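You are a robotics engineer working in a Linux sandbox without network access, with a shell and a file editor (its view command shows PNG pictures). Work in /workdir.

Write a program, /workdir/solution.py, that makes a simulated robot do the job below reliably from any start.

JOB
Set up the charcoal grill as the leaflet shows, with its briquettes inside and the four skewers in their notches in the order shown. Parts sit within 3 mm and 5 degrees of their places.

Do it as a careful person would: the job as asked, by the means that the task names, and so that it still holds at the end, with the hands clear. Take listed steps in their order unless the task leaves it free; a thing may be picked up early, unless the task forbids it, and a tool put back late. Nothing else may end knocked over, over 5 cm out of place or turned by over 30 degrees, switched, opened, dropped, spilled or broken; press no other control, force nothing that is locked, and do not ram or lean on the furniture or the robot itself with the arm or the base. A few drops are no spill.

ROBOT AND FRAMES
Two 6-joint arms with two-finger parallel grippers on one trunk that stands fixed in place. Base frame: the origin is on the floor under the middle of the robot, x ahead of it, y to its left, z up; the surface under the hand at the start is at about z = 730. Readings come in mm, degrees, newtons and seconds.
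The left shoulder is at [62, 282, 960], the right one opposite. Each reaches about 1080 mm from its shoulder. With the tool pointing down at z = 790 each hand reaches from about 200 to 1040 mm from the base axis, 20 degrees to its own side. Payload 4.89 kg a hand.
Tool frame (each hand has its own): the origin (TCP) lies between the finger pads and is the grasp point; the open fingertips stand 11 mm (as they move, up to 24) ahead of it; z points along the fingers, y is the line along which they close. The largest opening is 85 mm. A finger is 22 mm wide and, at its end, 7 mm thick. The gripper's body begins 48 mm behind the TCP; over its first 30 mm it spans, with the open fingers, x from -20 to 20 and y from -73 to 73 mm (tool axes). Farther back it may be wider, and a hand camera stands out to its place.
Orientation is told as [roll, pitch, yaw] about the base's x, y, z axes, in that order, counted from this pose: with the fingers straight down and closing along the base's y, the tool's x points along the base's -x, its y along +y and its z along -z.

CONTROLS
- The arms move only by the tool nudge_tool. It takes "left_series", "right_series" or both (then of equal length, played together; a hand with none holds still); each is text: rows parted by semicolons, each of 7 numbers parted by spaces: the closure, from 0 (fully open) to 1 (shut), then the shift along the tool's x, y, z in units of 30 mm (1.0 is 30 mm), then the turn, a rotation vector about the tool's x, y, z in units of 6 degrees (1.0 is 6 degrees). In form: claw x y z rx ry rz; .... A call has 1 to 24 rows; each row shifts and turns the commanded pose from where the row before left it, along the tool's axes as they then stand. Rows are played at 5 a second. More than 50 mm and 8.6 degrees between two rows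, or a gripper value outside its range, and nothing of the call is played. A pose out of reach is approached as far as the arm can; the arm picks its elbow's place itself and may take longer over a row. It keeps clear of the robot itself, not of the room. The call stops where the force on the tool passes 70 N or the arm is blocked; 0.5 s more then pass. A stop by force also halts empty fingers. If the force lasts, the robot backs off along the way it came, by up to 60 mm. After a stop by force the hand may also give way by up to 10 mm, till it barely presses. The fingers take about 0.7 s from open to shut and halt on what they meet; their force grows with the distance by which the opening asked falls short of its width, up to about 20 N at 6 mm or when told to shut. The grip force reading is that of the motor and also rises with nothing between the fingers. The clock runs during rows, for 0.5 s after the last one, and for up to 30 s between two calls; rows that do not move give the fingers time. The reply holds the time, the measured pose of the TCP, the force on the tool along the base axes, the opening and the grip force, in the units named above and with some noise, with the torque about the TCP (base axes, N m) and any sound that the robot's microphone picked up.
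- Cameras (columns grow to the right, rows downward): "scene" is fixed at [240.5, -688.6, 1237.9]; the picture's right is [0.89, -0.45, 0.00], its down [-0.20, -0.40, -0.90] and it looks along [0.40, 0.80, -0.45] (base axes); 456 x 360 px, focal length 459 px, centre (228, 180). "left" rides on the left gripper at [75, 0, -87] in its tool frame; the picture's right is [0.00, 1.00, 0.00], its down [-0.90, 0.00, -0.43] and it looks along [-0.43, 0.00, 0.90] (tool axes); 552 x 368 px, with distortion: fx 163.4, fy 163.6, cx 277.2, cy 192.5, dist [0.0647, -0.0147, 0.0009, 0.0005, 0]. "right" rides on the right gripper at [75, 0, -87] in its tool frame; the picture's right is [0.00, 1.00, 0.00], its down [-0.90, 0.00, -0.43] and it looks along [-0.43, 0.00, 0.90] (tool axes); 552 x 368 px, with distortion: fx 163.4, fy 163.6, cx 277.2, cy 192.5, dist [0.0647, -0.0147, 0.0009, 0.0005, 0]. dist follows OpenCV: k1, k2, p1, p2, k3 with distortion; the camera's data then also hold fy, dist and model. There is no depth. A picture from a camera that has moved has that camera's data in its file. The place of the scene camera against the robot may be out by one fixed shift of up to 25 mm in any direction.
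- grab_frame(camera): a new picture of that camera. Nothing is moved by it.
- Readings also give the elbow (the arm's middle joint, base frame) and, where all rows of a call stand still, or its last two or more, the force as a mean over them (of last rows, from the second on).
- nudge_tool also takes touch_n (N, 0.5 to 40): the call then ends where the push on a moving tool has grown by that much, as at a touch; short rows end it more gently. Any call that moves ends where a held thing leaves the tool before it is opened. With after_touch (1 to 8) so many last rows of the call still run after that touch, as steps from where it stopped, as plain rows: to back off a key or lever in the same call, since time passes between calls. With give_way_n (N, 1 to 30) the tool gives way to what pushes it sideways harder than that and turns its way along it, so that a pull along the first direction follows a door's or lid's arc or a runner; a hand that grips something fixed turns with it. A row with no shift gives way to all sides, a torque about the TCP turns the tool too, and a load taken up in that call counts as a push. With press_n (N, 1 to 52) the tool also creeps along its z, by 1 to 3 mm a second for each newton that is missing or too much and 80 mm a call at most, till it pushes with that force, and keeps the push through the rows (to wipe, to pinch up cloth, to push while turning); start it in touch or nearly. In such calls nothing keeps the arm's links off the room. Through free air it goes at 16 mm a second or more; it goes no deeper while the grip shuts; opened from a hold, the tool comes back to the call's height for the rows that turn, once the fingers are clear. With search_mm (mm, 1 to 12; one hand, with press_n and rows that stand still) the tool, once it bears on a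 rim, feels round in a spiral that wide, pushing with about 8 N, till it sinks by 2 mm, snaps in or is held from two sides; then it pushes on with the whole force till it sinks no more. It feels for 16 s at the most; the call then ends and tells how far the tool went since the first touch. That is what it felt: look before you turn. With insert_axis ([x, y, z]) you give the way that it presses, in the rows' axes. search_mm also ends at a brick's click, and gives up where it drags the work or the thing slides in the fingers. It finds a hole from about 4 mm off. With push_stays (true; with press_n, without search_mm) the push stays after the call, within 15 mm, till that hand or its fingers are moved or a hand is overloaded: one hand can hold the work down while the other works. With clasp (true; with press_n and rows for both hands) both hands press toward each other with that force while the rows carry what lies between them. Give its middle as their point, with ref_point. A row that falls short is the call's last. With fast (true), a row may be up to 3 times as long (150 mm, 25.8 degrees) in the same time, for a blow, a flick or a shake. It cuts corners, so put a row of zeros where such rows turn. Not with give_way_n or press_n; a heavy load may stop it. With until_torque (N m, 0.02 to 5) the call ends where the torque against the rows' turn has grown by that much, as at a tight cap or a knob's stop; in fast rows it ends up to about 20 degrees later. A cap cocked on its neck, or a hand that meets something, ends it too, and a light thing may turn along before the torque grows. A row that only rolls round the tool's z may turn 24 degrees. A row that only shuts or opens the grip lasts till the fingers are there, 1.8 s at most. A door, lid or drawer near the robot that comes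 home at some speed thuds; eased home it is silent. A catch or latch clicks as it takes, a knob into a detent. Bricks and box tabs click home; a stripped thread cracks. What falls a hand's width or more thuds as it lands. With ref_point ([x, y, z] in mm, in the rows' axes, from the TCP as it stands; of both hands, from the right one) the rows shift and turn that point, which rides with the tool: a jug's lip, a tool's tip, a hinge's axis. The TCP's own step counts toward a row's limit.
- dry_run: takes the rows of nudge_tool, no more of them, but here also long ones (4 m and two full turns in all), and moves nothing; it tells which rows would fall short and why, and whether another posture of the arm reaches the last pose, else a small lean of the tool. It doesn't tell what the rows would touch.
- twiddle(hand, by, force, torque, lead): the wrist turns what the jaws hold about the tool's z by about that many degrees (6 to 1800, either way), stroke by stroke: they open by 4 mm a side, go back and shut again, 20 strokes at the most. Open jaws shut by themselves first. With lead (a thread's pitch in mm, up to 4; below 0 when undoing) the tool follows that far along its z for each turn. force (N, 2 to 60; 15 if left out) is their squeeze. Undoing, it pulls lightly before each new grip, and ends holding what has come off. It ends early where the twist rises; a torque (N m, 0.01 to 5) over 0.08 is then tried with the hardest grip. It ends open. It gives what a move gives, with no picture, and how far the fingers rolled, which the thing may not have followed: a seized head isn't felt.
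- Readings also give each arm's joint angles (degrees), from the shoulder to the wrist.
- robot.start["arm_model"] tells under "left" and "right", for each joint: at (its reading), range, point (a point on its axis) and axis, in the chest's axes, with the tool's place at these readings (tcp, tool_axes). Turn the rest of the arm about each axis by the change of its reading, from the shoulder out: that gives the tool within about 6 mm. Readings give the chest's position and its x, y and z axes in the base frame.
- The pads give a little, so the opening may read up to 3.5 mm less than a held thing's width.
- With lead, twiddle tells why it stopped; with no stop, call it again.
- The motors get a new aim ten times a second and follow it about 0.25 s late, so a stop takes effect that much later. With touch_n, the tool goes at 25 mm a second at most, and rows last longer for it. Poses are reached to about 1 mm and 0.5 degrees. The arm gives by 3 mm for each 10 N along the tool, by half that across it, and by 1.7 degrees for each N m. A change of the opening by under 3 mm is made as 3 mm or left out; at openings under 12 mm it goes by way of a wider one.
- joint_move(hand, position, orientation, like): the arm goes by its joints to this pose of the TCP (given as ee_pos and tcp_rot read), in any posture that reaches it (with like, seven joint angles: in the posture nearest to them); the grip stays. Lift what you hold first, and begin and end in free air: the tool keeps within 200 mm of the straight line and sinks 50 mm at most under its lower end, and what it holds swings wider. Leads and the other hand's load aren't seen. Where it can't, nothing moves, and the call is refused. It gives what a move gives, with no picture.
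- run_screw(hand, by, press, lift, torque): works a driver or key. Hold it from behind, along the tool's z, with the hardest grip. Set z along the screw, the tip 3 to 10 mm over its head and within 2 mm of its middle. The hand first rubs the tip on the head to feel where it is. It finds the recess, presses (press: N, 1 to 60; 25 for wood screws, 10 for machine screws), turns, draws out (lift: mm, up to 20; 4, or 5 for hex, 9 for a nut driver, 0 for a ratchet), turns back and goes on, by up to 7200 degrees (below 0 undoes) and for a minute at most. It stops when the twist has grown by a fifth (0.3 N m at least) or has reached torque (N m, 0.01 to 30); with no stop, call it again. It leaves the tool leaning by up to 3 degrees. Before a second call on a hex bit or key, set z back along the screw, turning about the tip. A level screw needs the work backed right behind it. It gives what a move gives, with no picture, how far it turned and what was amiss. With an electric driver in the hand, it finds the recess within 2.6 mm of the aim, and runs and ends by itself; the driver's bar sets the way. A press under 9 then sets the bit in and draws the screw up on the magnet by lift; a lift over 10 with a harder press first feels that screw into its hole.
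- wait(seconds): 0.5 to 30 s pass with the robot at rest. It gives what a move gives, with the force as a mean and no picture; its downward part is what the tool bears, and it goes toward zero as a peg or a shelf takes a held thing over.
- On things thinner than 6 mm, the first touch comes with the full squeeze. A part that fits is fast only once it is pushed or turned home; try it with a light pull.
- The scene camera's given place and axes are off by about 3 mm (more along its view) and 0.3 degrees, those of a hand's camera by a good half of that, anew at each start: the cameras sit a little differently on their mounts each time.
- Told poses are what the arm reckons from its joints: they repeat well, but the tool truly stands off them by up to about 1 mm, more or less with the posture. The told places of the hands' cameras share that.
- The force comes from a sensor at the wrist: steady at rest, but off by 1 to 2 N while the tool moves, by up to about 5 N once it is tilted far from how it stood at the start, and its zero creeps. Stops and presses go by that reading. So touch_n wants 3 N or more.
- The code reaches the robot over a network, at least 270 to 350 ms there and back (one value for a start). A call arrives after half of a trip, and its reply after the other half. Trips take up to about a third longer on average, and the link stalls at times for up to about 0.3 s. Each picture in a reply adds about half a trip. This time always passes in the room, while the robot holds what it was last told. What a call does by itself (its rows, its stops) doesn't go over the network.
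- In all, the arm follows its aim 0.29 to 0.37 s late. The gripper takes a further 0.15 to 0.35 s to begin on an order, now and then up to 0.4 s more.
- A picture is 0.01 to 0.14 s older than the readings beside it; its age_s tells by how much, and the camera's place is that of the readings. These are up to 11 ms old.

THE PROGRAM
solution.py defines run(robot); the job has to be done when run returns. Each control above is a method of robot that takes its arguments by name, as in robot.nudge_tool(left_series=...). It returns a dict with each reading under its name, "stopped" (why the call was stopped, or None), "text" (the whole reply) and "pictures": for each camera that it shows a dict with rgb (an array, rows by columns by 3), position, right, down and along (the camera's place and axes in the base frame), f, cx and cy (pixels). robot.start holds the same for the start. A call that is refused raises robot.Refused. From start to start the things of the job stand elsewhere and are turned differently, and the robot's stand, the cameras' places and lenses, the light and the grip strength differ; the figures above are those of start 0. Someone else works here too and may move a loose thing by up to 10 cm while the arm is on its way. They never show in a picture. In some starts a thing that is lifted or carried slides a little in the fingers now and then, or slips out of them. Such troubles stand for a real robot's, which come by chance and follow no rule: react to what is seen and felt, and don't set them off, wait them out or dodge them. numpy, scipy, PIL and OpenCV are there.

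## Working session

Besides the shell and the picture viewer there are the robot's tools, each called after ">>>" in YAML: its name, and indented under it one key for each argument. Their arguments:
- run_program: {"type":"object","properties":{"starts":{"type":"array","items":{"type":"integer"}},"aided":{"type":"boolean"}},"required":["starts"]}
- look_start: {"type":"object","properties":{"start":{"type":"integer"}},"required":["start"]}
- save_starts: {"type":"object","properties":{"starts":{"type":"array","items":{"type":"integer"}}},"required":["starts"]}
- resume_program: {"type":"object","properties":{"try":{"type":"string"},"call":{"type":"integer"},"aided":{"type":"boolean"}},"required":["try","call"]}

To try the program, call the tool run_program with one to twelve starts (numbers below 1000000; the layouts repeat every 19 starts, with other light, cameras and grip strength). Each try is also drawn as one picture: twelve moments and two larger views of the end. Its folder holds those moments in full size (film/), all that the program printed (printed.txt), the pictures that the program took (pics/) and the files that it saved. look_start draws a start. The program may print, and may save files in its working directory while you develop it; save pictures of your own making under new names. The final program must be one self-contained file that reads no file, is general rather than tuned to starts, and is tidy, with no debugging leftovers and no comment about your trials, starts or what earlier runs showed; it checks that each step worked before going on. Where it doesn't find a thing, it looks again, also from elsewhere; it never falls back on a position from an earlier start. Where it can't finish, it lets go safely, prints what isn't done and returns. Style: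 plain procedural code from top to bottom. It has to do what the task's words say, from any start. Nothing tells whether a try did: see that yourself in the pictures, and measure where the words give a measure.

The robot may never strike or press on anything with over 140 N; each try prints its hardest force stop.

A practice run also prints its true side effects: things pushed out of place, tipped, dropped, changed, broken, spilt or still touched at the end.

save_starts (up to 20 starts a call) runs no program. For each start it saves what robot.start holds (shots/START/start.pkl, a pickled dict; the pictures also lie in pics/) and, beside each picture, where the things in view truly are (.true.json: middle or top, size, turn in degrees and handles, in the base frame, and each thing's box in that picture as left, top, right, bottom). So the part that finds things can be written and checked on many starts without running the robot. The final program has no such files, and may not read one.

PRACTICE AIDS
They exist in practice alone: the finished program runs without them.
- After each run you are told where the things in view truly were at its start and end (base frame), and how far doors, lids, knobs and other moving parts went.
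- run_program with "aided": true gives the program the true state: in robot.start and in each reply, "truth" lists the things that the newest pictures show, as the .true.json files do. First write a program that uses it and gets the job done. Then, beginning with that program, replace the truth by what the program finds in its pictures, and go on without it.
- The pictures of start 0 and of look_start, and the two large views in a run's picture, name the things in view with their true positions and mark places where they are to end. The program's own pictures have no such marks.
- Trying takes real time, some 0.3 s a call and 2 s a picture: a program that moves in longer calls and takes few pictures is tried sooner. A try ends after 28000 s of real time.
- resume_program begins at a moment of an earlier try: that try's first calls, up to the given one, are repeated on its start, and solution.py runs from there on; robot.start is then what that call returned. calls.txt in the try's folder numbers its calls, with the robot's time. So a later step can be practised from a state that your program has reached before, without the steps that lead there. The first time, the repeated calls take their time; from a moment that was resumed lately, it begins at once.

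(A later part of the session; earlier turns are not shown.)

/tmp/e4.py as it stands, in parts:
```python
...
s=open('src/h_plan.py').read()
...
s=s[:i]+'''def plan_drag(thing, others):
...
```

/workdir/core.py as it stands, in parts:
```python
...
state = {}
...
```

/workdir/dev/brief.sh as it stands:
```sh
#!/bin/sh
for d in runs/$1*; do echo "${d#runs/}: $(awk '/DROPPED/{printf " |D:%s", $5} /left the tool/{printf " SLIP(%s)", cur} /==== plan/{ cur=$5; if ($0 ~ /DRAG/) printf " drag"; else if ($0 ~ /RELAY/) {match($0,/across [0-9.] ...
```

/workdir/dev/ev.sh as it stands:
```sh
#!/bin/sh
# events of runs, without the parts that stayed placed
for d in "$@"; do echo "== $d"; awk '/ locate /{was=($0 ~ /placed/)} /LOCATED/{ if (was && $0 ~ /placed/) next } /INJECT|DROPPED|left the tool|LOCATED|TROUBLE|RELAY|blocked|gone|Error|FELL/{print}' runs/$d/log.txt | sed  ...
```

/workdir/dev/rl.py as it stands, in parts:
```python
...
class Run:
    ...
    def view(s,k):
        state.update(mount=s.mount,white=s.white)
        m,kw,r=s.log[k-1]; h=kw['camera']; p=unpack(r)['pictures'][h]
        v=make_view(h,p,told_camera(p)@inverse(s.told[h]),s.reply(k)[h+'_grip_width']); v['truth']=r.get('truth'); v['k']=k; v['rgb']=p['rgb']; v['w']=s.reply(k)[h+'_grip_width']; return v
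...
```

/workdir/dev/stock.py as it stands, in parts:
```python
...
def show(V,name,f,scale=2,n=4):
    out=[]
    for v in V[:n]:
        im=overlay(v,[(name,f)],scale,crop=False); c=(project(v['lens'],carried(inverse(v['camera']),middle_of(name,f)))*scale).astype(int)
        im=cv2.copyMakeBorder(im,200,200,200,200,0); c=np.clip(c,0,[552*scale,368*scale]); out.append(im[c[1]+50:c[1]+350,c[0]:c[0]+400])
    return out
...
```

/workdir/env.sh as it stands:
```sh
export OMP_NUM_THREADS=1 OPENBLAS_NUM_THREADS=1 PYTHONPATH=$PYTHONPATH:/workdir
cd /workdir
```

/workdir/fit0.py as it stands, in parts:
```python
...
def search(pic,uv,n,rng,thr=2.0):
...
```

>>> run_program:
  starts: [412,413,414,415,416,417,418,419,420,421,422,423]
  aided: true

```text
start 412: the program ran to its end; ended at 1740 s after 702 calls; force stops 0; side effects: none; picture: runs/022_start412/film.png
truly, at the start (base frame, mm): grill base middle [613.0, 122.0, 781.0], turned -91.0 degrees; ash pan middle [541.0, 299.0, 739.0], turned -177.0 degrees; fire grate middle [659.0, 463.0, 740.0], turned 175.0 degrees; charcoal briquette middle [496.0, 208.0, 742.0], turned -81.0 degrees; charcoal briquette middle [883.0, 511.0, 742.0], turned 119.0 degrees; charcoal briquette middle [755.0, 316.0, 742.0], turned 59.0 degrees; charcoal briquette middle [884.0, 321.0, 742.0], turned 164.0 degrees; charcoal briquette middle [678.0, 302.0, 742.0], turned -120.0 degrees; long clay wall middle [805.0, 95.0, 773.0], turned -87.0 degrees; short clay wall middle [761.0, 152.0, 773.0], turned -87.0 degrees; long clay wall middle [845.0, 97.0, 773.0], turned -87.0 degrees; short clay wall middle [769.0, 32.0, 773.0], turned -87.0 degrees; notched rail middle [742.0, -183.0, 739.0], turned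 -87.0 degrees; notched rail middle [816.0, -227.0, 739.0], turned -98.0 degrees; tomato skewer middle [563.0, -192.0, 758.0], turned -96.0 degrees; shallot skewer middle [577.0, -68.0, 758.0], turned -96.0 degrees
truly, at the end (base frame, mm): grill base middle [613.0, 122.0, 781.0], turned -91.0 degrees; ash pan middle [614.0, 123.0, 759.0], turned 89.0 degrees; fire grate middle [613.0, 122.0, 772.0], turned 89.0 degrees; charcoal briquette middle [611.0, 60.0, 784.0], turned -91.0 degrees; charcoal briquette middle [613.0, 122.0, 784.0], turned 89.0 degrees; charcoal briquette middle [613.0, 153.0, 784.0], turned 89.0 degrees; charcoal briquette middle [612.0, 91.0, 784.0], turned 89.0 degrees; charcoal briquette middle [613.0, 184.0, 784.0], turned -91.0 degrees; long clay wall middle [563.0, 123.0, 785.0], turned -91.0 degrees; short clay wall middle [613.0, 222.0, 785.0], turned -1.0 degrees; long clay wall middle [662.0, 121.0, 785.0], turned -91.0 degrees; short clay wall middle [610.0, 21.0, 785.0], turned -1.0 degrees; notched rail middle [663.0, 120.0, 829.0], turned -91.0 degrees; notched rail middle [563.0, 122.0, 829.0], turned -91.0 degrees; tomato skewer middle [613.0, 188.0, 829.0], turned -90.0 degrees; shallot skewer middle [614.0, 143.0, 829.0], turned -91.0 degrees

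start 413: the program ran to its end; ended at 1398 s after 584 calls; force stops 0; side effects: none; picture: runs/022_start413/film.png
truly, at the start (base frame, mm): grill base middle [501.0, 163.0, 781.0], turned -93.0 degrees; ash pan middle [401.0, 444.0, 739.0], turned -100.0 degrees; fire grate middle [565.0, 399.0, 740.0], turned -89.0 degrees; charcoal briquette middle [758.0, 188.0, 742.0], turned 143.0 degrees; charcoal briquette middle [665.0, 457.0, 742.0], turned 15.0 degrees; charcoal briquette middle [553.0, 539.0, 742.0], turned 164.0 degrees; charcoal briquette middle [710.0, 355.0, 742.0], turned 152.0 degrees; charcoal briquette middle [737.0, 478.0, 742.0], turned -117.0 degrees; long clay wall middle [656.0, 171.0, 773.0], turned -91.0 degrees; short clay wall middle [617.0, 232.0, 773.0], turned -91.0 degrees; long clay wall middle [696.0, 171.0, 773.0], turned -91.0 degrees; short clay wall middle [616.0, 112.0, 773.0], turned -91.0 degrees; notched rail middle [632.0, -137.0, 739.0], turned -89.0 degrees; notched rail middle [729.0, -113.0, 739.0], turned -72.0 degrees; tomato skewer middle [475.0, -170.0, 758.0], turned -69.0 degrees; shallot skewer middle [430.0, -55.0, 758.0], turned -69.0 degrees
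truly, at the end (base frame, mm): grill base middle [501.0, 163.0, 781.0], turned -93.0 degrees; ash pan middle [501.0, 163.0, 759.0], turned -93.0 degrees; fire grate middle [501.0, 163.0, 772.0], turned -93.0 degrees; charcoal briquette middle [497.0, 100.0, 784.0], turned 86.0 degrees; charcoal briquette middle [500.0, 163.0, 784.0], turned -93.0 degrees; charcoal briquette middle [502.0, 194.0, 784.0], turned 86.0 degrees; charcoal briquette middle [499.0, 130.0, 784.0], turned 86.0 degrees; charcoal briquette middle [505.0, 226.0, 784.0], turned -93.0 degrees; long clay wall middle [551.0, 160.0, 785.0], turned -93.0 degrees; short clay wall middle [494.0, 63.0, 785.0], turned 176.0 degrees; long clay wall middle [451.0, 166.0, 785.0], turned -93.0 degrees; short clay wall middle [506.0, 262.0, 785.0], turned -4.0 degrees; notched rail middle [450.0, 166.0, 829.0], turned -94.0 degrees; notched rail middle [550.0, 160.0, 829.0], turned -94.0 degrees; tomato skewer middle [504.0, 228.0, 829.0], turned -93.0 degrees; shallot skewer middle [500.0, 184.0, 829.0], turned -93.0 degrees
Stopped: the garlic cannot be reached. Not in place: garlic, pepper.

start 414: the program ran to its end; ended at 1339 s after 548 calls; force stops 0; side effects: none; picture: runs/022_start414/film.png
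truly, at the start (base frame, mm): grill base middle [586.0, 317.0, 781.0], turned -87.0 degrees; ash pan middle [545.0, 554.0, 739.0], turned -77.0 degrees; fire grate middle [697.0, 542.0, 740.0], turned -102.0 degrees; charcoal briquette middle [801.0, 496.0, 742.0], turned 86.0 degrees; charcoal briquette middle [725.0, 723.0, 742.0], turned 133.0 degrees; charcoal briquette middle [868.0, 538.0, 742.0], turned -12.0 degrees; charcoal briquette middle [594.0, 719.0, 742.0], turned -61.0 degrees; charcoal briquette middle [900.0, 700.0, 742.0], turned 167.0 degrees; long clay wall middle [761.0, 287.0, 773.0], turned -94.0 degrees; short clay wall middle [725.0, 349.0, 773.0], turned -94.0 degrees; long clay wall middle [801.0, 284.0, 773.0], turned -94.0 degrees; short clay wall middle [717.0, 230.0, 773.0], turned -94.0 degrees; notched rail middle [846.0, -5.0, 739.0], turned 168.0 degrees; notched rail middle [869.0, 176.0, 739.0], turned 93.0 degrees; tomato skewer middle [573.0, 23.0, 758.0], turned -93.0 degrees; shallot skewer middle [580.0, 147.0, 758.0], turned -93.0 degrees
truly, at the end (base frame, mm): grill base middle [586.0, 317.0, 781.0], turned -87.0 degrees; ash pan middle [586.0, 317.0, 759.0], turned -87.0 degrees; fire grate middle [586.0, 317.0, 772.0], turned -87.0 degrees; charcoal briquette middle [583.0, 380.0, 784.0], turned 93.0 degrees; charcoal briquette middle [587.0, 286.0, 784.0], turned 92.0 degrees; charcoal briquette middle [589.0, 254.0, 784.0], turned 92.0 degrees; charcoal briquette middle [585.0, 350.0, 784.0], turned -88.0 degrees; charcoal briquette middle [586.0, 317.0, 784.0], turned 93.0 degrees; long clay wall middle [636.0, 319.0, 785.0], turned -87.0 degrees; short clay wall middle [590.0, 218.0, 785.0], turned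 -177.0 degrees; long clay wall middle [536.0, 315.0, 785.0], turned -87.0 degrees; short clay wall middle [580.0, 417.0, 785.0], turned 3.0 degrees; notched rail middle [611.0, 163.0, 800.0], turned -97.0 degrees; notched rail middle [636.0, 320.0, 829.0], turned 92.0 degrees; tomato skewer middle [573.0, 21.0, 758.0], turned -93.0 degrees; shallot skewer middle [580.0, 144.0, 758.0], turned 87.0 degrees
Stopped: the right arm finds no free way. Not in place: rail, tomato, shallot, garlic, pepper.

start 415: the program ran to its end; ended at 300 s after 111 calls; force stops 0; side effects: none; picture: runs/022_start415/film.png
truly, at the start (base frame, mm): grill base middle [669.0, 100.0, 781.0], turned -89.0 degrees; ash pan middle [610.0, 321.0, 739.0], turned 103.0 degrees; fire grate middle [741.0, 364.0, 740.0], turned -88.0 degrees; charcoal briquette middle [827.0, 403.0, 742.0], turned -47.0 degrees; charcoal briquette middle [897.0, 318.0, 742.0], turned -173.0 degrees; charcoal briquette middle [624.0, 495.0, 742.0], turned 134.0 degrees; charcoal briquette middle [930.0, 504.0, 742.0], turned 91.0 degrees; charcoal briquette middle [829.0, 480.0, 742.0], turned -78.0 degrees; long clay wall middle [831.0, 95.0, 773.0], turned -94.0 degrees; short clay wall middle [795.0, 158.0, 773.0], turned -94.0 degrees; long clay wall middle [871.0, 92.0, 773.0], turned -94.0 degrees; short clay wall middle [787.0, 38.0, 773.0], turned -94.0 degrees; notched rail middle [777.0, -193.0, 739.0], turned -89.0 degrees; notched rail middle [958.0, -159.0, 739.0], turned -74.0 degrees; tomato skewer middle [641.0, -227.0, 758.0], turned -73.0 degrees; shallot skewer middle [604.0, -108.0, 758.0], turned -73.0 degrees
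truly, at the end (base frame, mm): grill base middle [669.0, 100.0, 781.0], turned -89.0 degrees; ash pan middle [666.0, 125.0, 784.0], turned 88.0 degrees; fire grate middle [741.0, 364.0, 740.0], turned -88.0 degrees; charcoal briquette middle [827.0, 403.0, 742.0], turned -47.0 degrees; charcoal briquette middle [897.0, 318.0, 742.0], turned -173.0 degrees; charcoal briquette middle [624.0, 495.0, 742.0], turned 134.0 degrees; charcoal briquette middle [930.0, 504.0, 742.0], turned 91.0 degrees; charcoal briquette middle [829.0, 480.0, 742.0], turned -78.0 degrees; long clay wall middle [831.0, 95.0, 773.0], turned -94.0 degrees; short clay wall middle [795.0, 158.0, 773.0], turned -94.0 degrees; long clay wall middle [871.0, 92.0, 773.0], turned -94.0 degrees; short clay wall middle [787.0, 38.0, 773.0], turned -94.0 degrees; notched rail middle [777.0, -193.0, 739.0], turned -89.0 degrees; notched rail middle [958.0, -159.0, 739.0], turned -74.0 degrees; tomato skewer middle [641.0, -227.0, 758.0], turned -73.0 degrees; shallot skewer middle [604.0, -108.0, 758.0], turned -73.0 degrees
Stopped: the pan cannot be reached. Not in place: pan, grate, briquette, short wall, long wall, rail, tomato, shallot, garlic, pepper.

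start 416: the program ran to its end; ended at 1144 s after 470 calls; force stops 0; side effects: none; picture: runs/022_start416/film.png
truly, at the start (base frame, mm): grill base middle [670.0, 107.0, 781.0], turned -89.0 degrees; ash pan middle [597.0, 405.0, 739.0], turned 75.0 degrees; fire grate middle [803.0, 499.0, 740.0], turned 151.0 degrees; charcoal briquette middle [710.0, 341.0, 742.0], turned -71.0 degrees; charcoal briquette middle [817.0, 326.0, 742.0], turned -126.0 degrees; charcoal briquette middle [700.0, 265.0, 742.0], turned -108.0 degrees; charcoal briquette middle [886.0, 350.0, 742.0], turned -174.0 degrees; charcoal briquette middle [916.0, 168.0, 742.0], turned -176.0 degrees; long clay wall middle [825.0, 110.0, 773.0], turned -90.0 degrees; short clay wall middle [785.0, 170.0, 773.0], turned -90.0 degrees; long clay wall middle [865.0, 110.0, 773.0], turned -90.0 degrees; short clay wall middle [785.0, 50.0, 773.0], turned -90.0 degrees; notched rail middle [785.0, -145.0, 739.0], turned -90.0 degrees; notched rail middle [852.0, -174.0, 739.0], turned -84.0 degrees; tomato skewer middle [671.0, -193.0, 758.0], turned -92.0 degrees; shallot skewer middle [675.0, -69.0, 758.0], turned -92.0 degrees
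truly, at the end (base frame, mm): grill base middle [670.0, 107.0, 781.0], turned -89.0 degrees; ash pan middle [669.0, 107.0, 759.0], turned 91.0 degrees; fire grate middle [670.0, 106.0, 772.0], turned 91.0 degrees; charcoal briquette middle [669.0, 138.0, 784.0], turned -90.0 degrees; charcoal briquette middle [670.0, 108.0, 784.0], turned -88.0 degrees; charcoal briquette middle [668.0, 170.0, 784.0], turned -88.0 degrees; charcoal briquette middle [670.0, 76.0, 784.0], turned 92.0 degrees; charcoal briquette middle [671.0, 44.0, 784.0], turned 92.0 degrees; long clay wall middle [719.0, 109.0, 785.0], turned -89.0 degrees; short clay wall middle [673.0, 7.0, 785.0], turned -179.0 degrees; long clay wall middle [619.0, 106.0, 785.0], turned -89.0 degrees; short clay wall middle [666.0, 207.0, 785.0], turned 1.0 degrees; notched rail middle [720.0, 109.0, 829.0], turned -89.0 degrees; notched rail middle [620.0, 106.0, 829.0], turned -89.0 degrees; tomato skewer middle [682.0, -27.0, 743.0], turned -89.0 degrees; shallot skewer middle [675.0, -70.0, 758.0], turned -92.0 degrees
Stopped: the tomato cannot be reached. Not in place: tomato, shallot, garlic, pepper.

start 417: the program ran to its end; ended at 1122 s after 451 calls; force stops 0; side effects: none; picture: runs/022_start417/film.png
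truly, at the start (base frame, mm): grill base middle [655.0, 216.0, 781.0], turned -77.0 degrees; ash pan middle [605.0, 445.0, 739.0], turned -90.0 degrees; fire grate middle [773.0, 473.0, 740.0], turned -115.0 degrees; charcoal briquette middle [515.0, 401.0, 742.0], turned 95.0 degrees; charcoal briquette middle [893.0, 452.0, 742.0], turned 47.0 degrees; charcoal briquette middle [536.0, 584.0, 742.0], turned -27.0 degrees; charcoal briquette middle [608.0, 607.0, 742.0], turned -67.0 degrees; charcoal briquette middle [820.0, 642.0, 742.0], turned -146.0 degrees; long clay wall middle [859.0, 199.0, 773.0], turned -100.0 degrees; short clay wall middle [831.0, 266.0, 773.0], turned -100.0 degrees; long clay wall middle [899.0, 192.0, 773.0], turned -100.0 degrees; short clay wall middle [809.0, 147.0, 773.0], turned -100.0 degrees; notched rail middle [768.0, -55.0, 739.0], turned -85.0 degrees; notched rail middle [880.0, -86.0, 739.0], turned -103.0 degrees; tomato skewer middle [596.0, -116.0, 758.0], turned -96.0 degrees; shallot skewer middle [609.0, 7.0, 758.0], turned -96.0 degrees
truly, at the end (base frame, mm): grill base middle [655.0, 216.0, 781.0], turned -77.0 degrees; charcoal briquette middle [641.0, 276.0, 784.0], turned 103.0 degrees; charcoal briquette middle [648.0, 246.0, 784.0], turned 103.0 degrees; charcoal briquette middle [662.0, 185.0, 784.0], turned -77.0 degrees; charcoal briquette middle [655.0, 215.0, 784.0], turned -77.0 degrees; long clay wall middle [704.0, 226.0, 785.0], turned -77.0 degrees; short clay wall middle [632.0, 313.0, 785.0], turned -167.0 degrees; long clay wall middle [606.0, 204.0, 785.0], turned -77.0 degrees; short clay wall middle [677.0, 119.0, 785.0], turned -167.0 degrees; notched rail middle [686.0, 60.0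, 785.0], turned -76.0 degrees; notched rail middle [880.0, -86.0, 739.0], turned -103.0 degrees; tomato skewer middle [596.0, -116.0, 758.0], turned -96.0 degrees; shallot skewer middle [607.0, 7.0, 758.0], turned -96.0 degrees; garlic skewer middle [590.0, -179.0, 758.0], turned -96.0 degrees; chilli skewer middle [603.0, -54.0, 758.0], turned -96.0 degrees; skewer rest middle [599.0, -84.0, 749.0], turned -96.0 degrees
Stopped: the rail cannot be reached. Not in place: rail, tomato, shallot, garlic, pepper.

start 418: the program ran to its end; ended at 1638 s after 650 calls; force stops 0; side effects: none; picture: runs/022_start418/film.png
truly, at the start (base frame, mm): grill base middle [573.0, 102.0, 781.0], turned -92.0 degrees; ash pan middle [435.0, 304.0, 739.0], turned 95.0 degrees; fire grate middle [583.0, 450.0, 740.0], turned 67.0 degrees; charcoal briquette middle [647.0, -148.0, 742.0], turned 74.0 degrees; charcoal briquette middle [755.0, 392.0, 742.0], turned 50.0 degrees; charcoal briquette middle [861.0, 439.0, 742.0], turned 138.0 degrees; charcoal briquette middle [791.0, 266.0, 742.0], turned 122.0 degrees; charcoal briquette middle [548.0, 268.0, 742.0], turned -115.0 degrees; long clay wall middle [725.0, 110.0, 773.0], turned -90.0 degrees; short clay wall middle [685.0, 170.0, 773.0], turned -90.0 degrees; long clay wall middle [765.0, 110.0, 773.0], turned -90.0 degrees; short clay wall middle [685.0, 50.0, 773.0], turned -90.0 degrees; notched rail middle [823.0, -93.0, 739.0], turned -97.0 degrees; notched rail middle [748.0, -230.0, 739.0], turned -94.0 degrees; tomato skewer middle [510.0, -230.0, 758.0], turned -77.0 degrees; shallot skewer middle [483.0, -109.0, 758.0], turned -77.0 degrees
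truly, at the end (base frame, mm): grill base middle [573.0, 102.0, 781.0], turned -92.0 degrees; ash pan middle [574.0, 103.0, 759.0], turned 88.0 degrees; fire grate middle [574.0, 102.0, 772.0], turned 88.0 degrees; charcoal briquette middle [571.0, 40.0, 784.0], turned 88.0 degrees; charcoal briquette middle [575.0, 134.0, 784.0], turned 88.0 degrees; charcoal briquette middle [573.0, 102.0, 784.0], turned 88.0 degrees; charcoal briquette middle [572.0, 70.0, 784.0], turned 88.0 degrees; charcoal briquette middle [575.0, 166.0, 784.0], turned -92.0 degrees; long clay wall middle [623.0, 100.0, 785.0], turned -92.0 degrees; short clay wall middle [570.0, 2.0, 785.0], turned 178.0 degrees; long clay wall middle [523.0, 104.0, 785.0], turned -92.0 degrees; short clay wall middle [576.0, 202.0, 785.0], turned -2.0 degrees; notched rail middle [623.0, 100.0, 829.0], turned -92.0 degrees; notched rail middle [524.0, 104.0, 829.0], turned -92.0 degrees; tomato skewer middle [576.0, 168.0, 829.0], turned -94.0 degrees; shallot skewer middle [575.0, 125.0, 829.0], turned -92.0 degrees

start 419: the program ran to its end; ended at 1144 s after 483 calls; force stops 0; side effects: none; picture: runs/022_start419/film.png
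truly, at the start (base frame, mm): grill base middle [524.0, 126.0, 781.0], turned -94.0 degrees; ash pan middle [388.0, 311.0, 739.0], turned -88.0 degrees; fire grate middle [524.0, 391.0, 740.0], turned -116.0 degrees; charcoal briquette middle [679.0, 447.0, 742.0], turned -2.0 degrees; charcoal briquette middle [842.0, 513.0, 742.0], turned 119.0 degrees; charcoal briquette middle [689.0, 334.0, 742.0], turned 142.0 degrees; charcoal briquette middle [721.0, 261.0, 742.0], turned 90.0 degrees; charcoal briquette middle [783.0, 151.0, 742.0], turned 114.0 degrees; long clay wall middle [675.0, 110.0, 773.0], turned -90.0 degrees; short clay wall middle [635.0, 170.0, 773.0], turned -90.0 degrees; long clay wall middle [715.0, 110.0, 773.0], turned -90.0 degrees; short clay wall middle [635.0, 50.0, 773.0], turned -90.0 degrees; notched rail middle [634.0, -149.0, 739.0], turned -91.0 degrees; notched rail middle [689.0, -178.0, 739.0], turned -82.0 degrees; tomato skewer middle [495.0, -229.0, 758.0], turned -75.0 degrees; shallot skewer middle [463.0, -109.0, 758.0], turned -75.0 degrees
truly, at the end (base frame, mm): grill base middle [524.0, 126.0, 781.0], turned -94.0 degrees; ash pan middle [525.0, 127.0, 759.0], turned -94.0 degrees; fire grate middle [524.0, 126.0, 772.0], turned -94.0 degrees; charcoal briquette middle [523.0, 126.0, 784.0], turned -94.0 degrees; charcoal briquette middle [526.0, 158.0, 784.0], turned 86.0 degrees; charcoal briquette middle [519.0, 64.0, 784.0], turned 86.0 degrees; charcoal briquette middle [528.0, 189.0, 784.0], turned 86.0 degrees; charcoal briquette middle [521.0, 96.0, 784.0], turned 86.0 degrees; long clay wall middle [473.0, 130.0, 785.0], turned -94.0 degrees; short clay wall middle [517.0, 26.0, 785.0], turned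 176.0 degrees; long clay wall middle [574.0, 123.0, 785.0], turned -94.0 degrees; short clay wall middle [530.0, 226.0, 785.0], turned -4.0 degrees; notched rail middle [474.0, 129.0, 829.0], turned -94.0 degrees; notched rail middle [574.0, 123.0, 829.0], turned -94.0 degrees; tomato skewer middle [527.0, 192.0, 829.0], turned -93.0 degrees; shallot skewer middle [486.0, -6.0, 742.0], turned -94.0 degrees
Stopped: the shallot cannot be reached. Not in place: shallot, garlic, pepper.

start 420: the program ran to its end; ended at 1583 s after 668 calls; force stops 0; side effects: none; picture: runs/022_start420/film.png
truly, at the start (base frame, mm): grill base middle [563.0, 195.0, 781.0], turned -85.0 degrees; ash pan middle [477.0, 429.0, 739.0], turned -124.0 degrees; fire grate middle [617.0, 527.0, 740.0], turned -95.0 degrees; charcoal briquette middle [438.0, 274.0, 742.0], turned 33.0 degrees; charcoal briquette middle [880.0, 508.0, 742.0], turned -155.0 degrees; charcoal briquette middle [614.0, 388.0, 742.0], turned 42.0 degrees; charcoal briquette middle [820.0, 490.0, 742.0], turned 16.0 degrees; charcoal briquette middle [723.0, 477.0, 742.0], turned 67.0 degrees; long clay wall middle [752.0, 239.0, 773.0], turned -72.0 degrees; short clay wall middle [696.0, 284.0, 773.0], turned -72.0 degrees; long clay wall middle [791.0, 251.0, 773.0], turned -72.0 degrees; short clay wall middle [732.0, 169.0, 773.0], turned -72.0 degrees; notched rail middle [699.0, -111.0, 739.0], turned -79.0 degrees; notched rail middle [854.0, -139.0, 739.0], turned 88.0 degrees; tomato skewer middle [540.0, -151.0, 758.0], turned -64.0 degrees; shallot skewer middle [486.0, -40.0, 758.0], turned -64.0 degrees
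truly, at the end (base frame, mm): grill base middle [563.0, 194.0, 781.0], turned -85.0 degrees; ash pan middle [563.0, 194.0, 759.0], turned -85.0 degrees; fire grate middle [564.0, 194.0, 772.0], turned -85.0 degrees; charcoal briquette middle [559.0, 258.0, 784.0], turned 95.0 degrees; charcoal briquette middle [566.0, 163.0, 784.0], turned 95.0 degrees; charcoal briquette middle [568.0, 131.0, 784.0], turned 95.0 degrees; charcoal briquette middle [563.0, 195.0, 784.0], turned 95.0 degrees; charcoal briquette middle [561.0, 226.0, 784.0], turned 95.0 degrees; long clay wall middle [513.0, 190.0, 785.0], turned -85.0 degrees; short clay wall middle [555.0, 294.0, 785.0], turned 5.0 degrees; long clay wall middle [614.0, 198.0, 785.0], turned -85.0 degrees; short clay wall middle [571.0, 94.0, 785.0], turned 5.0 degrees; notched rail middle [514.0, 190.0, 830.0], turned -85.0 degrees; notched rail middle [613.0, 199.0, 829.0], turned 95.0 degrees; tomato skewer middle [558.0, 260.0, 829.0], turned -85.0 degrees; shallot skewer middle [562.0, 216.0, 829.0], turned -85.0 degrees

start 421: the program ran to its end; ended at 322 s after 122 calls; force stops 0; side effects: none; picture: runs/022_start421/film.png
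truly, at the start (base frame, mm): grill base middle [659.0, 151.0, 781.0], turned 82.0 degrees; ash pan middle [596.0, 406.0, 739.0], turned 90.0 degrees; fire grate middle [715.0, 389.0, 740.0], turned -98.0 degrees; charcoal briquette middle [843.0, 529.0, 742.0], turned 136.0 degrees; charcoal briquette middle [832.0, 382.0, 742.0], turned 102.0 degrees; charcoal briquette middle [956.0, 196.0, 742.0], turned -168.0 degrees; charcoal briquette middle [933.0, 395.0, 742.0], turned -100.0 degrees; charcoal briquette middle [991.0, 540.0, 742.0], turned -41.0 degrees; long clay wall middle [847.0, 200.0, 773.0], turned -93.0 degrees; short clay wall middle [810.0, 262.0, 773.0], turned -93.0 degrees; long clay wall middle [887.0, 198.0, 773.0], turned -93.0 degrees; short clay wall middle [804.0, 142.0, 773.0], turned -93.0 degrees; notched rail middle [819.0, -123.0, 739.0], turned -103.0 degrees; notched rail middle [974.0, -144.0, 739.0], turned -79.0 degrees; tomato skewer middle [664.0, -140.0, 758.0], turned -91.0 degrees; shallot skewer middle [666.0, -16.0, 758.0], turned -91.0 degrees
truly, at the end (base frame, mm): grill base middle [659.0, 151.0, 781.0], turned 82.0 degrees; ash pan middle [660.0, 151.0, 759.0], turned 81.0 degrees; fire grate middle [678.0, 317.0, 767.0], turned -93.0 degrees; charcoal briquette middle [843.0, 529.0, 742.0], turned 136.0 degrees; charcoal briquette middle [832.0, 382.0, 742.0], turned 102.0 degrees; charcoal briquette middle [956.0, 196.0, 742.0], turned -168.0 degrees; charcoal briquette middle [933.0, 395.0, 742.0], turned -100.0 degrees; charcoal briquette middle [991.0, 540.0, 742.0], turned -41.0 degrees; long clay wall middle [847.0, 200.0, 773.0], turned -93.0 degrees; short clay wall middle [810.0, 262.0, 773.0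], turned -93.0 degrees; long clay wall middle [887.0, 198.0, 773.0], turned -93.0 degrees; short clay wall middle [804.0, 142.0, 773.0], turned -93.0 degrees; notched rail middle [819.0, -123.0, 739.0], turned -103.0 degrees; notched rail middle [974.0, -144.0, 739.0], turned -79.0 degrees; tomato skewer middle [664.0, -140.0, 758.0], turned -91.0 degrees; shallot skewer middle [666.0, -16.0, 758.0], turned -91.0 degrees
Stopped: the grate cannot be reached. Not in place: grate, briquette, short wall, long wall, rail, tomato, shallot, garlic, pepper.

start 422: the program ran to its end; ended at 1352 s after 566 calls; force stops 0; side effects: none; picture: runs/022_start422/film.png
truly, at the start (base frame, mm): grill base middle [519.0, 124.0, 781.0], turned 23.0 degrees; ash pan middle [443.0, 396.0, 739.0], turned 93.0 degrees; fire grate middle [560.0, 349.0, 740.0], turned -103.0 degrees; charcoal briquette middle [795.0, 372.0, 742.0], turned 172.0 degrees; charcoal briquette middle [723.0, 359.0, 742.0], turned -22.0 degrees; charcoal briquette middle [696.0, 467.0, 742.0], turned 100.0 degrees; charcoal briquette middle [737.0, 274.0, 742.0], turned -106.0 degrees; charcoal briquette middle [649.0, 541.0, 742.0], turned -174.0 degrees; long clay wall middle [764.0, 96.0, 773.0], turned -92.0 degrees; short clay wall middle [726.0, 158.0, 773.0], turned -92.0 degrees; long clay wall middle [804.0, 95.0, 773.0], turned -92.0 degrees; short clay wall middle [722.0, 38.0, 773.0], turned -92.0 degrees; notched rail middle [685.0, -146.0, 739.0], turned -83.0 degrees; notched rail middle [836.0, -169.0, 739.0], turned -109.0 degrees; tomato skewer middle [553.0, -157.0, 758.0], turned -89.0 degrees; shallot skewer middle [550.0, -33.0, 758.0], turned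 -89.0 degrees
truly, at the end (base frame, mm): grill base middle [519.0, 124.0, 781.0], turned 23.0 degrees; fire grate middle [520.0, 124.0, 772.0], turned -157.0 degrees; charcoal briquette middle [549.0, 135.0, 784.0], turned -157.0 degrees; charcoal briquette middle [578.0, 149.0, 784.0], turned 24.0 degrees; charcoal briquette middle [490.0, 112.0, 784.0], turned 23.0 degrees; charcoal briquette middle [463.0, 99.0, 784.0], turned -157.0 degrees; charcoal briquette middle [519.0, 124.0, 784.0], turned -157.0 degrees; long clay wall middle [539.0, 79.0, 785.0], turned -157.0 degrees; short clay wall middle [611.0, 164.0, 785.0], turned -67.0 degrees; long clay wall middle [500.0, 170.0, 785.0], turned -157.0 degrees; short clay wall middle [427.0, 85.0, 785.0], turned -67.0 degrees; notched rail middle [538.0, 78.0, 829.0], turned -157.0 degrees; notched rail middle [500.0, 170.0, 829.0], turned -157.0 degrees; tomato skewer middle [580.0, 149.0, 829.0], turned -159.0 degrees; shallot skewer middle [540.0, 132.0, 829.0], turned -156.0 degrees; garlic skewer middle [500.0, 115.0, 829.0], turned -157.0 degrees

start 423: the program ran to its end; ended at 1517 s after 616 calls; force stops 0; side effects: none; picture: runs/022_start423/film.png
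truly, at the start (base frame, mm): grill base middle [625.0, 128.0, 781.0], turned -93.0 degrees; ash pan middle [512.0, 478.0, 739.0], turned 106.0 degrees; fire grate middle [665.0, 366.0, 740.0], turned -90.0 degrees; charcoal briquette middle [499.0, 263.0, 742.0], turned -137.0 degrees; charcoal briquette middle [846.0, 513.0, 742.0], turned -12.0 degrees; charcoal briquette middle [764.0, 464.0, 742.0], turned 161.0 degrees; charcoal briquette middle [652.0, 539.0, 742.0], turned 109.0 degrees; charcoal briquette middle [837.0, 364.0, 742.0], turned -33.0 degrees; long clay wall middle [803.0, 200.0, 773.0], turned -82.0 degrees; short clay wall middle [756.0, 254.0, 773.0], turned -82.0 degrees; long clay wall middle [843.0, 205.0, 773.0], turned -82.0 degrees; short clay wall middle [772.0, 135.0, 773.0], turned -82.0 degrees; notched rail middle [878.0, -145.0, 739.0], turned 98.0 degrees; notched rail middle [741.0, -131.0, 739.0], turned 128.0 degrees; tomato skewer middle [528.0, -182.0, 758.0], turned -95.0 degrees; shallot skewer middle [539.0, -58.0, 758.0], turned -95.0 degrees
truly, at the end (base frame, mm): grill base middle [625.0, 128.0, 781.0], turned -93.0 degrees; ash pan middle [626.0, 127.0, 759.0], turned 87.0 degrees; fire grate middle [625.0, 128.0, 772.0], turned -93.0 degrees; charcoal briquette middle [629.0, 191.0, 784.0], turned -93.0 degrees; charcoal briquette middle [624.0, 97.0, 784.0], turned -94.0 degrees; charcoal briquette middle [625.0, 129.0, 784.0], turned 86.0 degrees; charcoal briquette middle [627.0, 160.0, 784.0], turned 87.0 degrees; charcoal briquette middle [621.0, 65.0, 784.0], turned -93.0 degrees; long clay wall middle [676.0, 125.0, 785.0], turned -93.0 degrees; short clay wall middle [620.0, 28.0, 785.0], turned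 176.0 degrees; long clay wall middle [576.0, 132.0, 785.0], turned -93.0 degrees; short clay wall middle [630.0, 228.0, 785.0], turned -3.0 degrees; notched rail middle [575.0, 131.0, 829.0], turned 87.0 degrees; notched rail middle [675.0, 125.0, 829.0], turned 87.0 degrees; tomato skewer middle [629.0, 194.0, 829.0], turned -93.0 degrees; shallot skewer middle [627.0, 150.0, 829.0], turned -93.0 degrees
Stopped: the pepper is lost. Not in place: .
```

```bash
cd /workdir && dev/brief.sh 022 && for s in 413 414 415 416 417 419 421 423; do dev/ev.sh 022_start$s | head -1; N=200 dev/ev.sh 022_start$s | tail -6; done
```

```text
022_start412:  pf(grate) |D:briquette |D:briquette r27 |D:rail |D:rail |D:tomato |D:shallot |D:garlic SLIP(garlic) |D:pepper pf(pepper)
022_start413:  pf(briquette) SLIP(briquette) |D:briquette r27 |D:briquette |D:rail |D:rail |D:tomato |D:shallot |D:garlic TROUBLE
022_start414:  |D:pan |D:grate pf(grate) |D:briquette r27 r27 |D:briquette r27 |D:rail r5.8 |D:rail TROUBLE
022_start415:  |D:pan TROUBLE
022_start416:  |D:briquette |D:briquette |D:briquette |D:briquette |D:briquette |D:rail |D:rail |D:tomato TROUBLE
022_start417:  |D:briquette r27 |D:briquette |D:rail drag r5.8 pf(rail) r5.8 pf(rail) r5.8 pf(rail) drag TROUBLE
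022_start418:  |D:pan |D:grate pf(briquette) SLIP(briquette) SLIP(short) r83 r83 |D:tomato |D:shallot |D:garlic |D:pepper
022_start419:  |D:pan |D:grate r27 |D:tomato |D:shallot TROUBLE
022_start420:  |D:pan |D:grate |D:briquette |D:briquette |D:briquette |D:briquette |D:briquette |D:rail |D:rail
022_start421:  |D:pan |D:grate TROUBLE
022_start422:  |D:pan |D:grate |D:briquette r27 |D:rail |D:rail SLIP(rail) SLIP(garlic)
022_start423:  |D:pan |D:grate r27 |D:tomato |D:shallot |D:garlic |D:pepper TROUBLE
== 022_start413
511 !! DROPPED shallot row 3 [476.1, 102.6, 889.5]
523 LOCATED shallot 0.99 [421.4 17.2 742.2 -0. -0.1 -17.5] ERR [-0.6 0. 0.2] -0.5 tilt 22/0.1
534 LOCATED shallot 1.06 [421.3 17.2 742.1 0. 0.1 -17.5] ERR [-0.7 -0.1 0.1] -0.5 tilt 22/0.1
572 !! DROPPED garlic row 8 [498.6, 94.1, 887.8]
584 LOCATED garlic 1.04 [519.1 35.1 741.3 0. -0.2 -1. ] 
584 !! TROUBLE the garlic cannot be reached
== 022_start414
472 LOCATED rail 1.12 [795.1 211.1 756.5 107.8 1.8 -83.6] ERR [-0.1 -0.4 -0.5] 0.4 tilt 107/72.2
483 LOCATED rail 1.18 [795.1 211.5 756.1 106.2 1.9 -83.4] ERR [-0.5 -0.6 -0.4] 0.6 tilt 107/73.8
483 ==== plan rail [795.1 211.5 756.1 106.2 1.9 -83.4] left across 5.8 tilts 27 52 to [650. 606. 736.6 42. 0. -135. ] RELAY 11.9
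510 LOCATED rail 1.11 [651.8 603.8 730.1 -0. -0.1 -135. ] ERR [0.2 -0. 0.1] -0.0 tilt 0/0.1
544 !! DROPPED rail row 14 [561.1, 289.8, 890.9]
548 !! TROUBLE the right arm finds no free way
== 022_start415
41 !! DROPPED pan row 7 [668.1, 101.5, 883.9]
53 LOCATED pan 0.71 [656.8 126.3 776.2 -44.1 2.2 -91.8] ERR [-0.7 -1.2 -3.1] 0.2 tilt 40/44.1
64 LOCATED pan 0.74 [673.5 126.9 788.4 141.8 1.2 -92.3] ERR [-2.3 -3.1 0.9] -0.3 tilt 40/38.3
100 LOCATED pan 0.71 [673. 126.7 787.2 144. 1.8 -92.1] ERR [-2. -3.7 2.3] -0.1 tilt 40/36.1
111 LOCATED pan 0.74 [672.7 126.2 790. 141.3 2.5 -91.6] ERR [-1.6 -1.4 0.2] 0.4 tilt 40/38.8
111 !! TROUBLE the pan cannot be reached
== 022_start416
422 !! DROPPED rail row 0 [619.5, 107.6, 877.9]
435 LOCATED rail 1.09 [619.9 104.9 820.7 0.2 0. -88.6] placed ERR [1.1 -0.2 0.7] 0.4 tilt 0/0.2
447 !! DROPPED tomato row 5 [669.7, 64.9, 888.2]
459 LOCATED tomato 1.03 [682.2 -27. 744.3 0. -0. 0.8] ERR [0.2 0. 1.3] -0.2 tilt 23/0.0
470 LOCATED tomato 1.03 [682.2 -27.5 744.3 -0. -0. 0.7] ERR [0.1 -0.5 1.3] -0.3 tilt 23/0.0
470 !! TROUBLE the tomato cannot be reached
== 022_start417
413 ==== plan rail [684.9 53.1 796.6 -149.4 31.9 -74.8] left across 5.8 tilts 50 55 to [730. 506. 736.6 -42. 0. -45. ] RELAY 13.3
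434 LOCATED rail 1.02 [682.3 53.5 793.7 -165. 31.8 -74.9] ERR [0. 0.7 -0.6] 0.1 tilt 146/34.8
434 ==== plan DRAG RELAY rail [682.3 53.5 793.7 -165. 31.8 -74.9] left [683.3 58.6 821.8 0. 0. 0. ] [49.6 -6.4]
439 !! FELL SHORT
451 LOCATED rail 0.87 [689.4 53.2 796.7 164.8 29.8 -75.8] ERR [0.6 2.1 -4.8] 0.2 tilt 147/33.1
451 !! TROUBLE the rail cannot be reached
== 022_start419
414 !! DROPPED tomato row 3 [495.6, -228.8, 802.6]
427 LOCATED tomato 1.09 [494.4 -228.5 758.6 -0.2 -1.3 14.7] ERR [-0.5 0.6 0.6] -0.3 tilt 23/1.3
460 !! DROPPED shallot row 4 [506.8, 72.3, 890.6]
472 LOCATED shallot 0.86 [485.7 -4.8 742.1 -0. -0. -3.8] ERR [-0.4 1.1 0.1] 0.2 tilt 22/0.1
483 LOCATED shallot 0.91 [485.2 -5.5 742.2 0. -0.2 -3.9] ERR [-0.8 0.5 0.2] 0.1 tilt 22/0.2
483 !! TROUBLE the shallot cannot be reached
== 022_start421
54 LOCATED pan 0.89 [603.6 378.5 730.1 -0.1 0. -90.8] ERR [0.5 0.6 0. ] 0.2 tilt 0/0.1
65 LOCATED pan 0.90 [603.4 378.6 730.1 0. -0. -91.1] ERR [0.3 0.4 0.1] -0.1 tilt 0/0.0
100 !! DROPPED grate row 5 [665.4, 173.5, 880.6]
112 LOCATED grate 1.06 [684.2 317.4 775.6 -147.1 9.2 87.3] ERR [-0.7 0.5 -0.7] 0.3 tilt 146/34.0
122 LOCATED grate 1.02 [684.2 317.5 775.5 -147.5 9.1 87. ] ERR [-0.5 0.6 -0.6] 0.0 tilt 146/33.6
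122 !! TROUBLE the grate cannot be reached
== 022_start423
464 LOCATED shallot 1.11 [585.2 39.6 835.3 2. 4.3 -4. ] ERR [0.2 0.7 0.3] 2.0 tilt 23/4.8
500 !! DROPPED garlic row 3 [562.9, -106.1, 888.4]
512 LOCATED garlic 1.03 [539.5 -182.5 758.2 0. -0.1 -6.7] 
545 !! DROPPED pepper row 5 [620.8, 56.1, 890.7]
558 LOCATED pepper 0.29 [627.1 60.8 828.6 0.1 -0.2 -3.5] placed 
616 !! TROUBLE the pepper is lost
```

```bash
cd /workdir && . ./env.sh && cat > dev/endview.py <<'EOF'
"""Top views of the believed state at the last snapshot of runs, over the last four pictures."""
from dev.topview import *
from dev.stock import show
rows=[]
for run in sys.argv[1:]:
    r=Run(run); S=r.d['states']; s=[x for x in S if x['tag'] in('stock','stocked')][-1]; V=[r.view(k) for k in r.looks[-4:]]
    state.update(pickle.loads(S[-1]['state'])); t=state['things'][s['index']]
    rows.append(np.hstack([top(t)[50:350]]+show(V,t['name'],t['pose'])[:3]))
cv2.imwrite('tmp/m.png',np.vstack(rows))
EOF
python dev/endview.py 022_start413 022_start416 022_start419 022_start417
```

```text
(no output)
```

View /workdir/tmp/m.png

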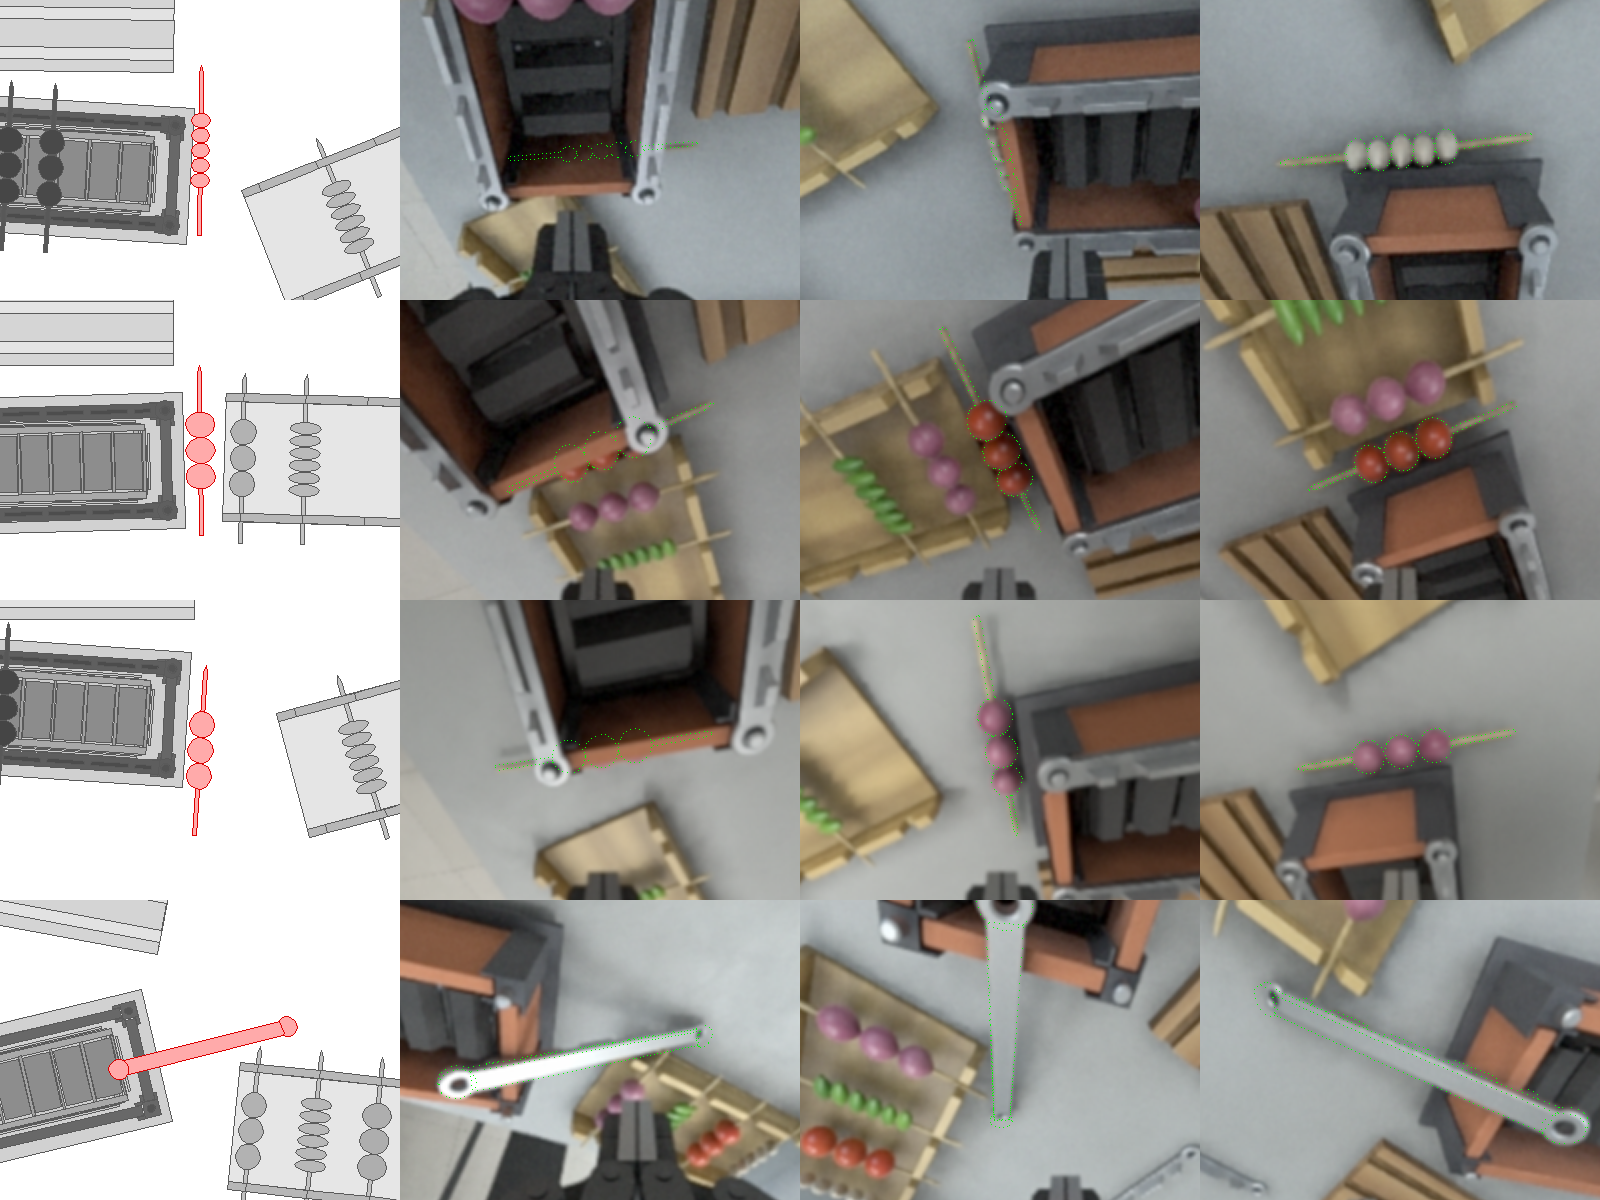

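```bash
cd /workdir && . ./env.sh && cat > dev/slips.py <<'EOF'
import glob,re,sys,numpy as np
for f in sorted(glob.glob('runs/0*/log.txt')):
    if f[5:8]<'012': continue
    L=open(f).read().split('\n'); cur=None
    for i,l in enumerate(L):
        m=re.search(r'==== plan (\D+) \[([^]]*)\]',l)
        if m: cur=(m[1],np.array(m[2].split(),float)[:3]); 
        m=re.search(r'call \w+ \{.*\} \[([^]]*)\].*left the tool',l)
        if m and cur:
            p=np.array(m[1].split(','),float); nxt=next((x for x in L[i:] if 'STOCK ->' in x),''); t=re.search(r'tilt (\d+)',nxt)
            print(f[5:8],f[14:17],cur[0],'dxy %.0f z %.0f'%(np.linalg.norm(p[:2]-cur[1][:2]),p[2]),'tilt',t and t[1],end=' | ')
EOF
python dev/slips.py; echo; tail -12 runs/022_start414/log.txt | cut -c1-170; python dev/endview.py 022_start423 022_start415 022_start421
```

```text
018 301 briquette dxy 167 z 887 tilt 0 | 018 304 briquette dxy 4 z 887 tilt 0 | 018 304 rail dxy 2 z 951 tilt 0 | 018 304 rail dxy 0 z 1077 tilt 0 | 018 306 pepper dxy 1 z 774 tilt None | 018 308 briquette dxy 5 z 871 tilt 0 | 018 309 briquette dxy 1 z 852 tilt 0 | 018 310 pepper dxy 0 z 773 tilt None | 018 311 briquette dxy 122 z 885 tilt 0 | 018 311 pepper dxy 3 z 774 tilt None | 019 313 grate dxy 0 z 781 tilt 0 | 019 313 briquette dxy 1 z 885 tilt 0 | 019 313 rail dxy 1 z 890 tilt 0 | 019 317 briquette dxy 1 z 883 tilt 60 | 019 317 rail dxy 0 z 792 tilt 0 | 019 320 pan dxy 5 z 886 tilt 2 | 019 320 short wall dxy 1 z 832 tilt 0 | 019 321 briquette dxy 1 z 873 tilt 0 | 019 322 short wall dxy 1 z 923 tilt 117 | 019 323 rail dxy 1 z 792 tilt 0 | 021 400 pan dxy 1 z 779 tilt 0 | 021 404 briquette dxy 8 z 792 tilt 60 | 021 404 short wall dxy 2 z 917 tilt 0 | 021 405 briquette dxy 175 z 886 tilt 0 | 021 406 pan dxy 1 z 781 tilt 0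 | 021 406 briquette dxy 214 z 888 tilt 120 | 021 410 grate dxy 2 z 860 tilt 0 | 022 412 garlic dxy 355 z 841 tilt None | 022 413 briquette dxy 1 z 870 tilt 0 | 022 418 briquette dxy 265 z 888 tilt 0 | 022 418 short wall dxy 2 z 924 tilt 88 | 022 422 rail dxy 0 z 852 tilt 0 | 022 422 garlic dxy 339 z 842 tilt None | 
[543 1327s]  look right [846.4 -5.1 891.5 0.1 -0.6 -11.9] vs aim [-0.2 -0.3 0.5 0.2 -0.4 -0.2]
[543 1327s]     fit rail d [-0.4 -0.1 0.1 0.1 0. -0. ] 0.69 ERR [0.3 -0. 1. ] 0.1 tilt 0/0.6
[543 1327s]     fit rail d [-0.5 -0. -0.4 0.1 0.2 -0. ] 0.73 ERR [0.2 -0. 0.6] 0.1 tilt 0/0.5
[543 1327s]     fit rail d [-0.2 -0. 5. 0.1 1.6 -0. ] 0.65 ERR [0.7 -0. -1. ] 0.0 tilt 0/1.0
[543 1327s]     fit rail d [3.7 0.3 4.3 0.1 2.3 0.1] 0.47 ERR [5. 0.3 -9.6] 0.2 tilt 0/1.7
[543 1327s]     fit rail d [-5.1 0.3 4.1 -0. 2.8 0.1] 0.39 ERR [-3.4 0.4 -18.2] 0.2 tilt 0/2.1
[543 1327s]   HELD rail True d [-0.4 -0.1 0.1 0.1 0. -0. ] w 3.9 F 27.3 nominal ERR [0.7 0.1 1. ] 0.1 tilt 0/0.6
[544 1327s] !! DROPPED rail row 14 [561.1, 289.8, 890.9]
[544 1332s]  let go at [-27.5 25.8 129.3 -0.1 0.1 -8.5] F [-0.1, -0.4, 0.2]
[547 1337s] !! TAKE STOCK rail [561.2 289.4 730. -0.1 0. 83.7]
[548 1339s] !! TROUBLE the right arm finds no free way
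[548 1339s] real time 1602 cpu 140
```

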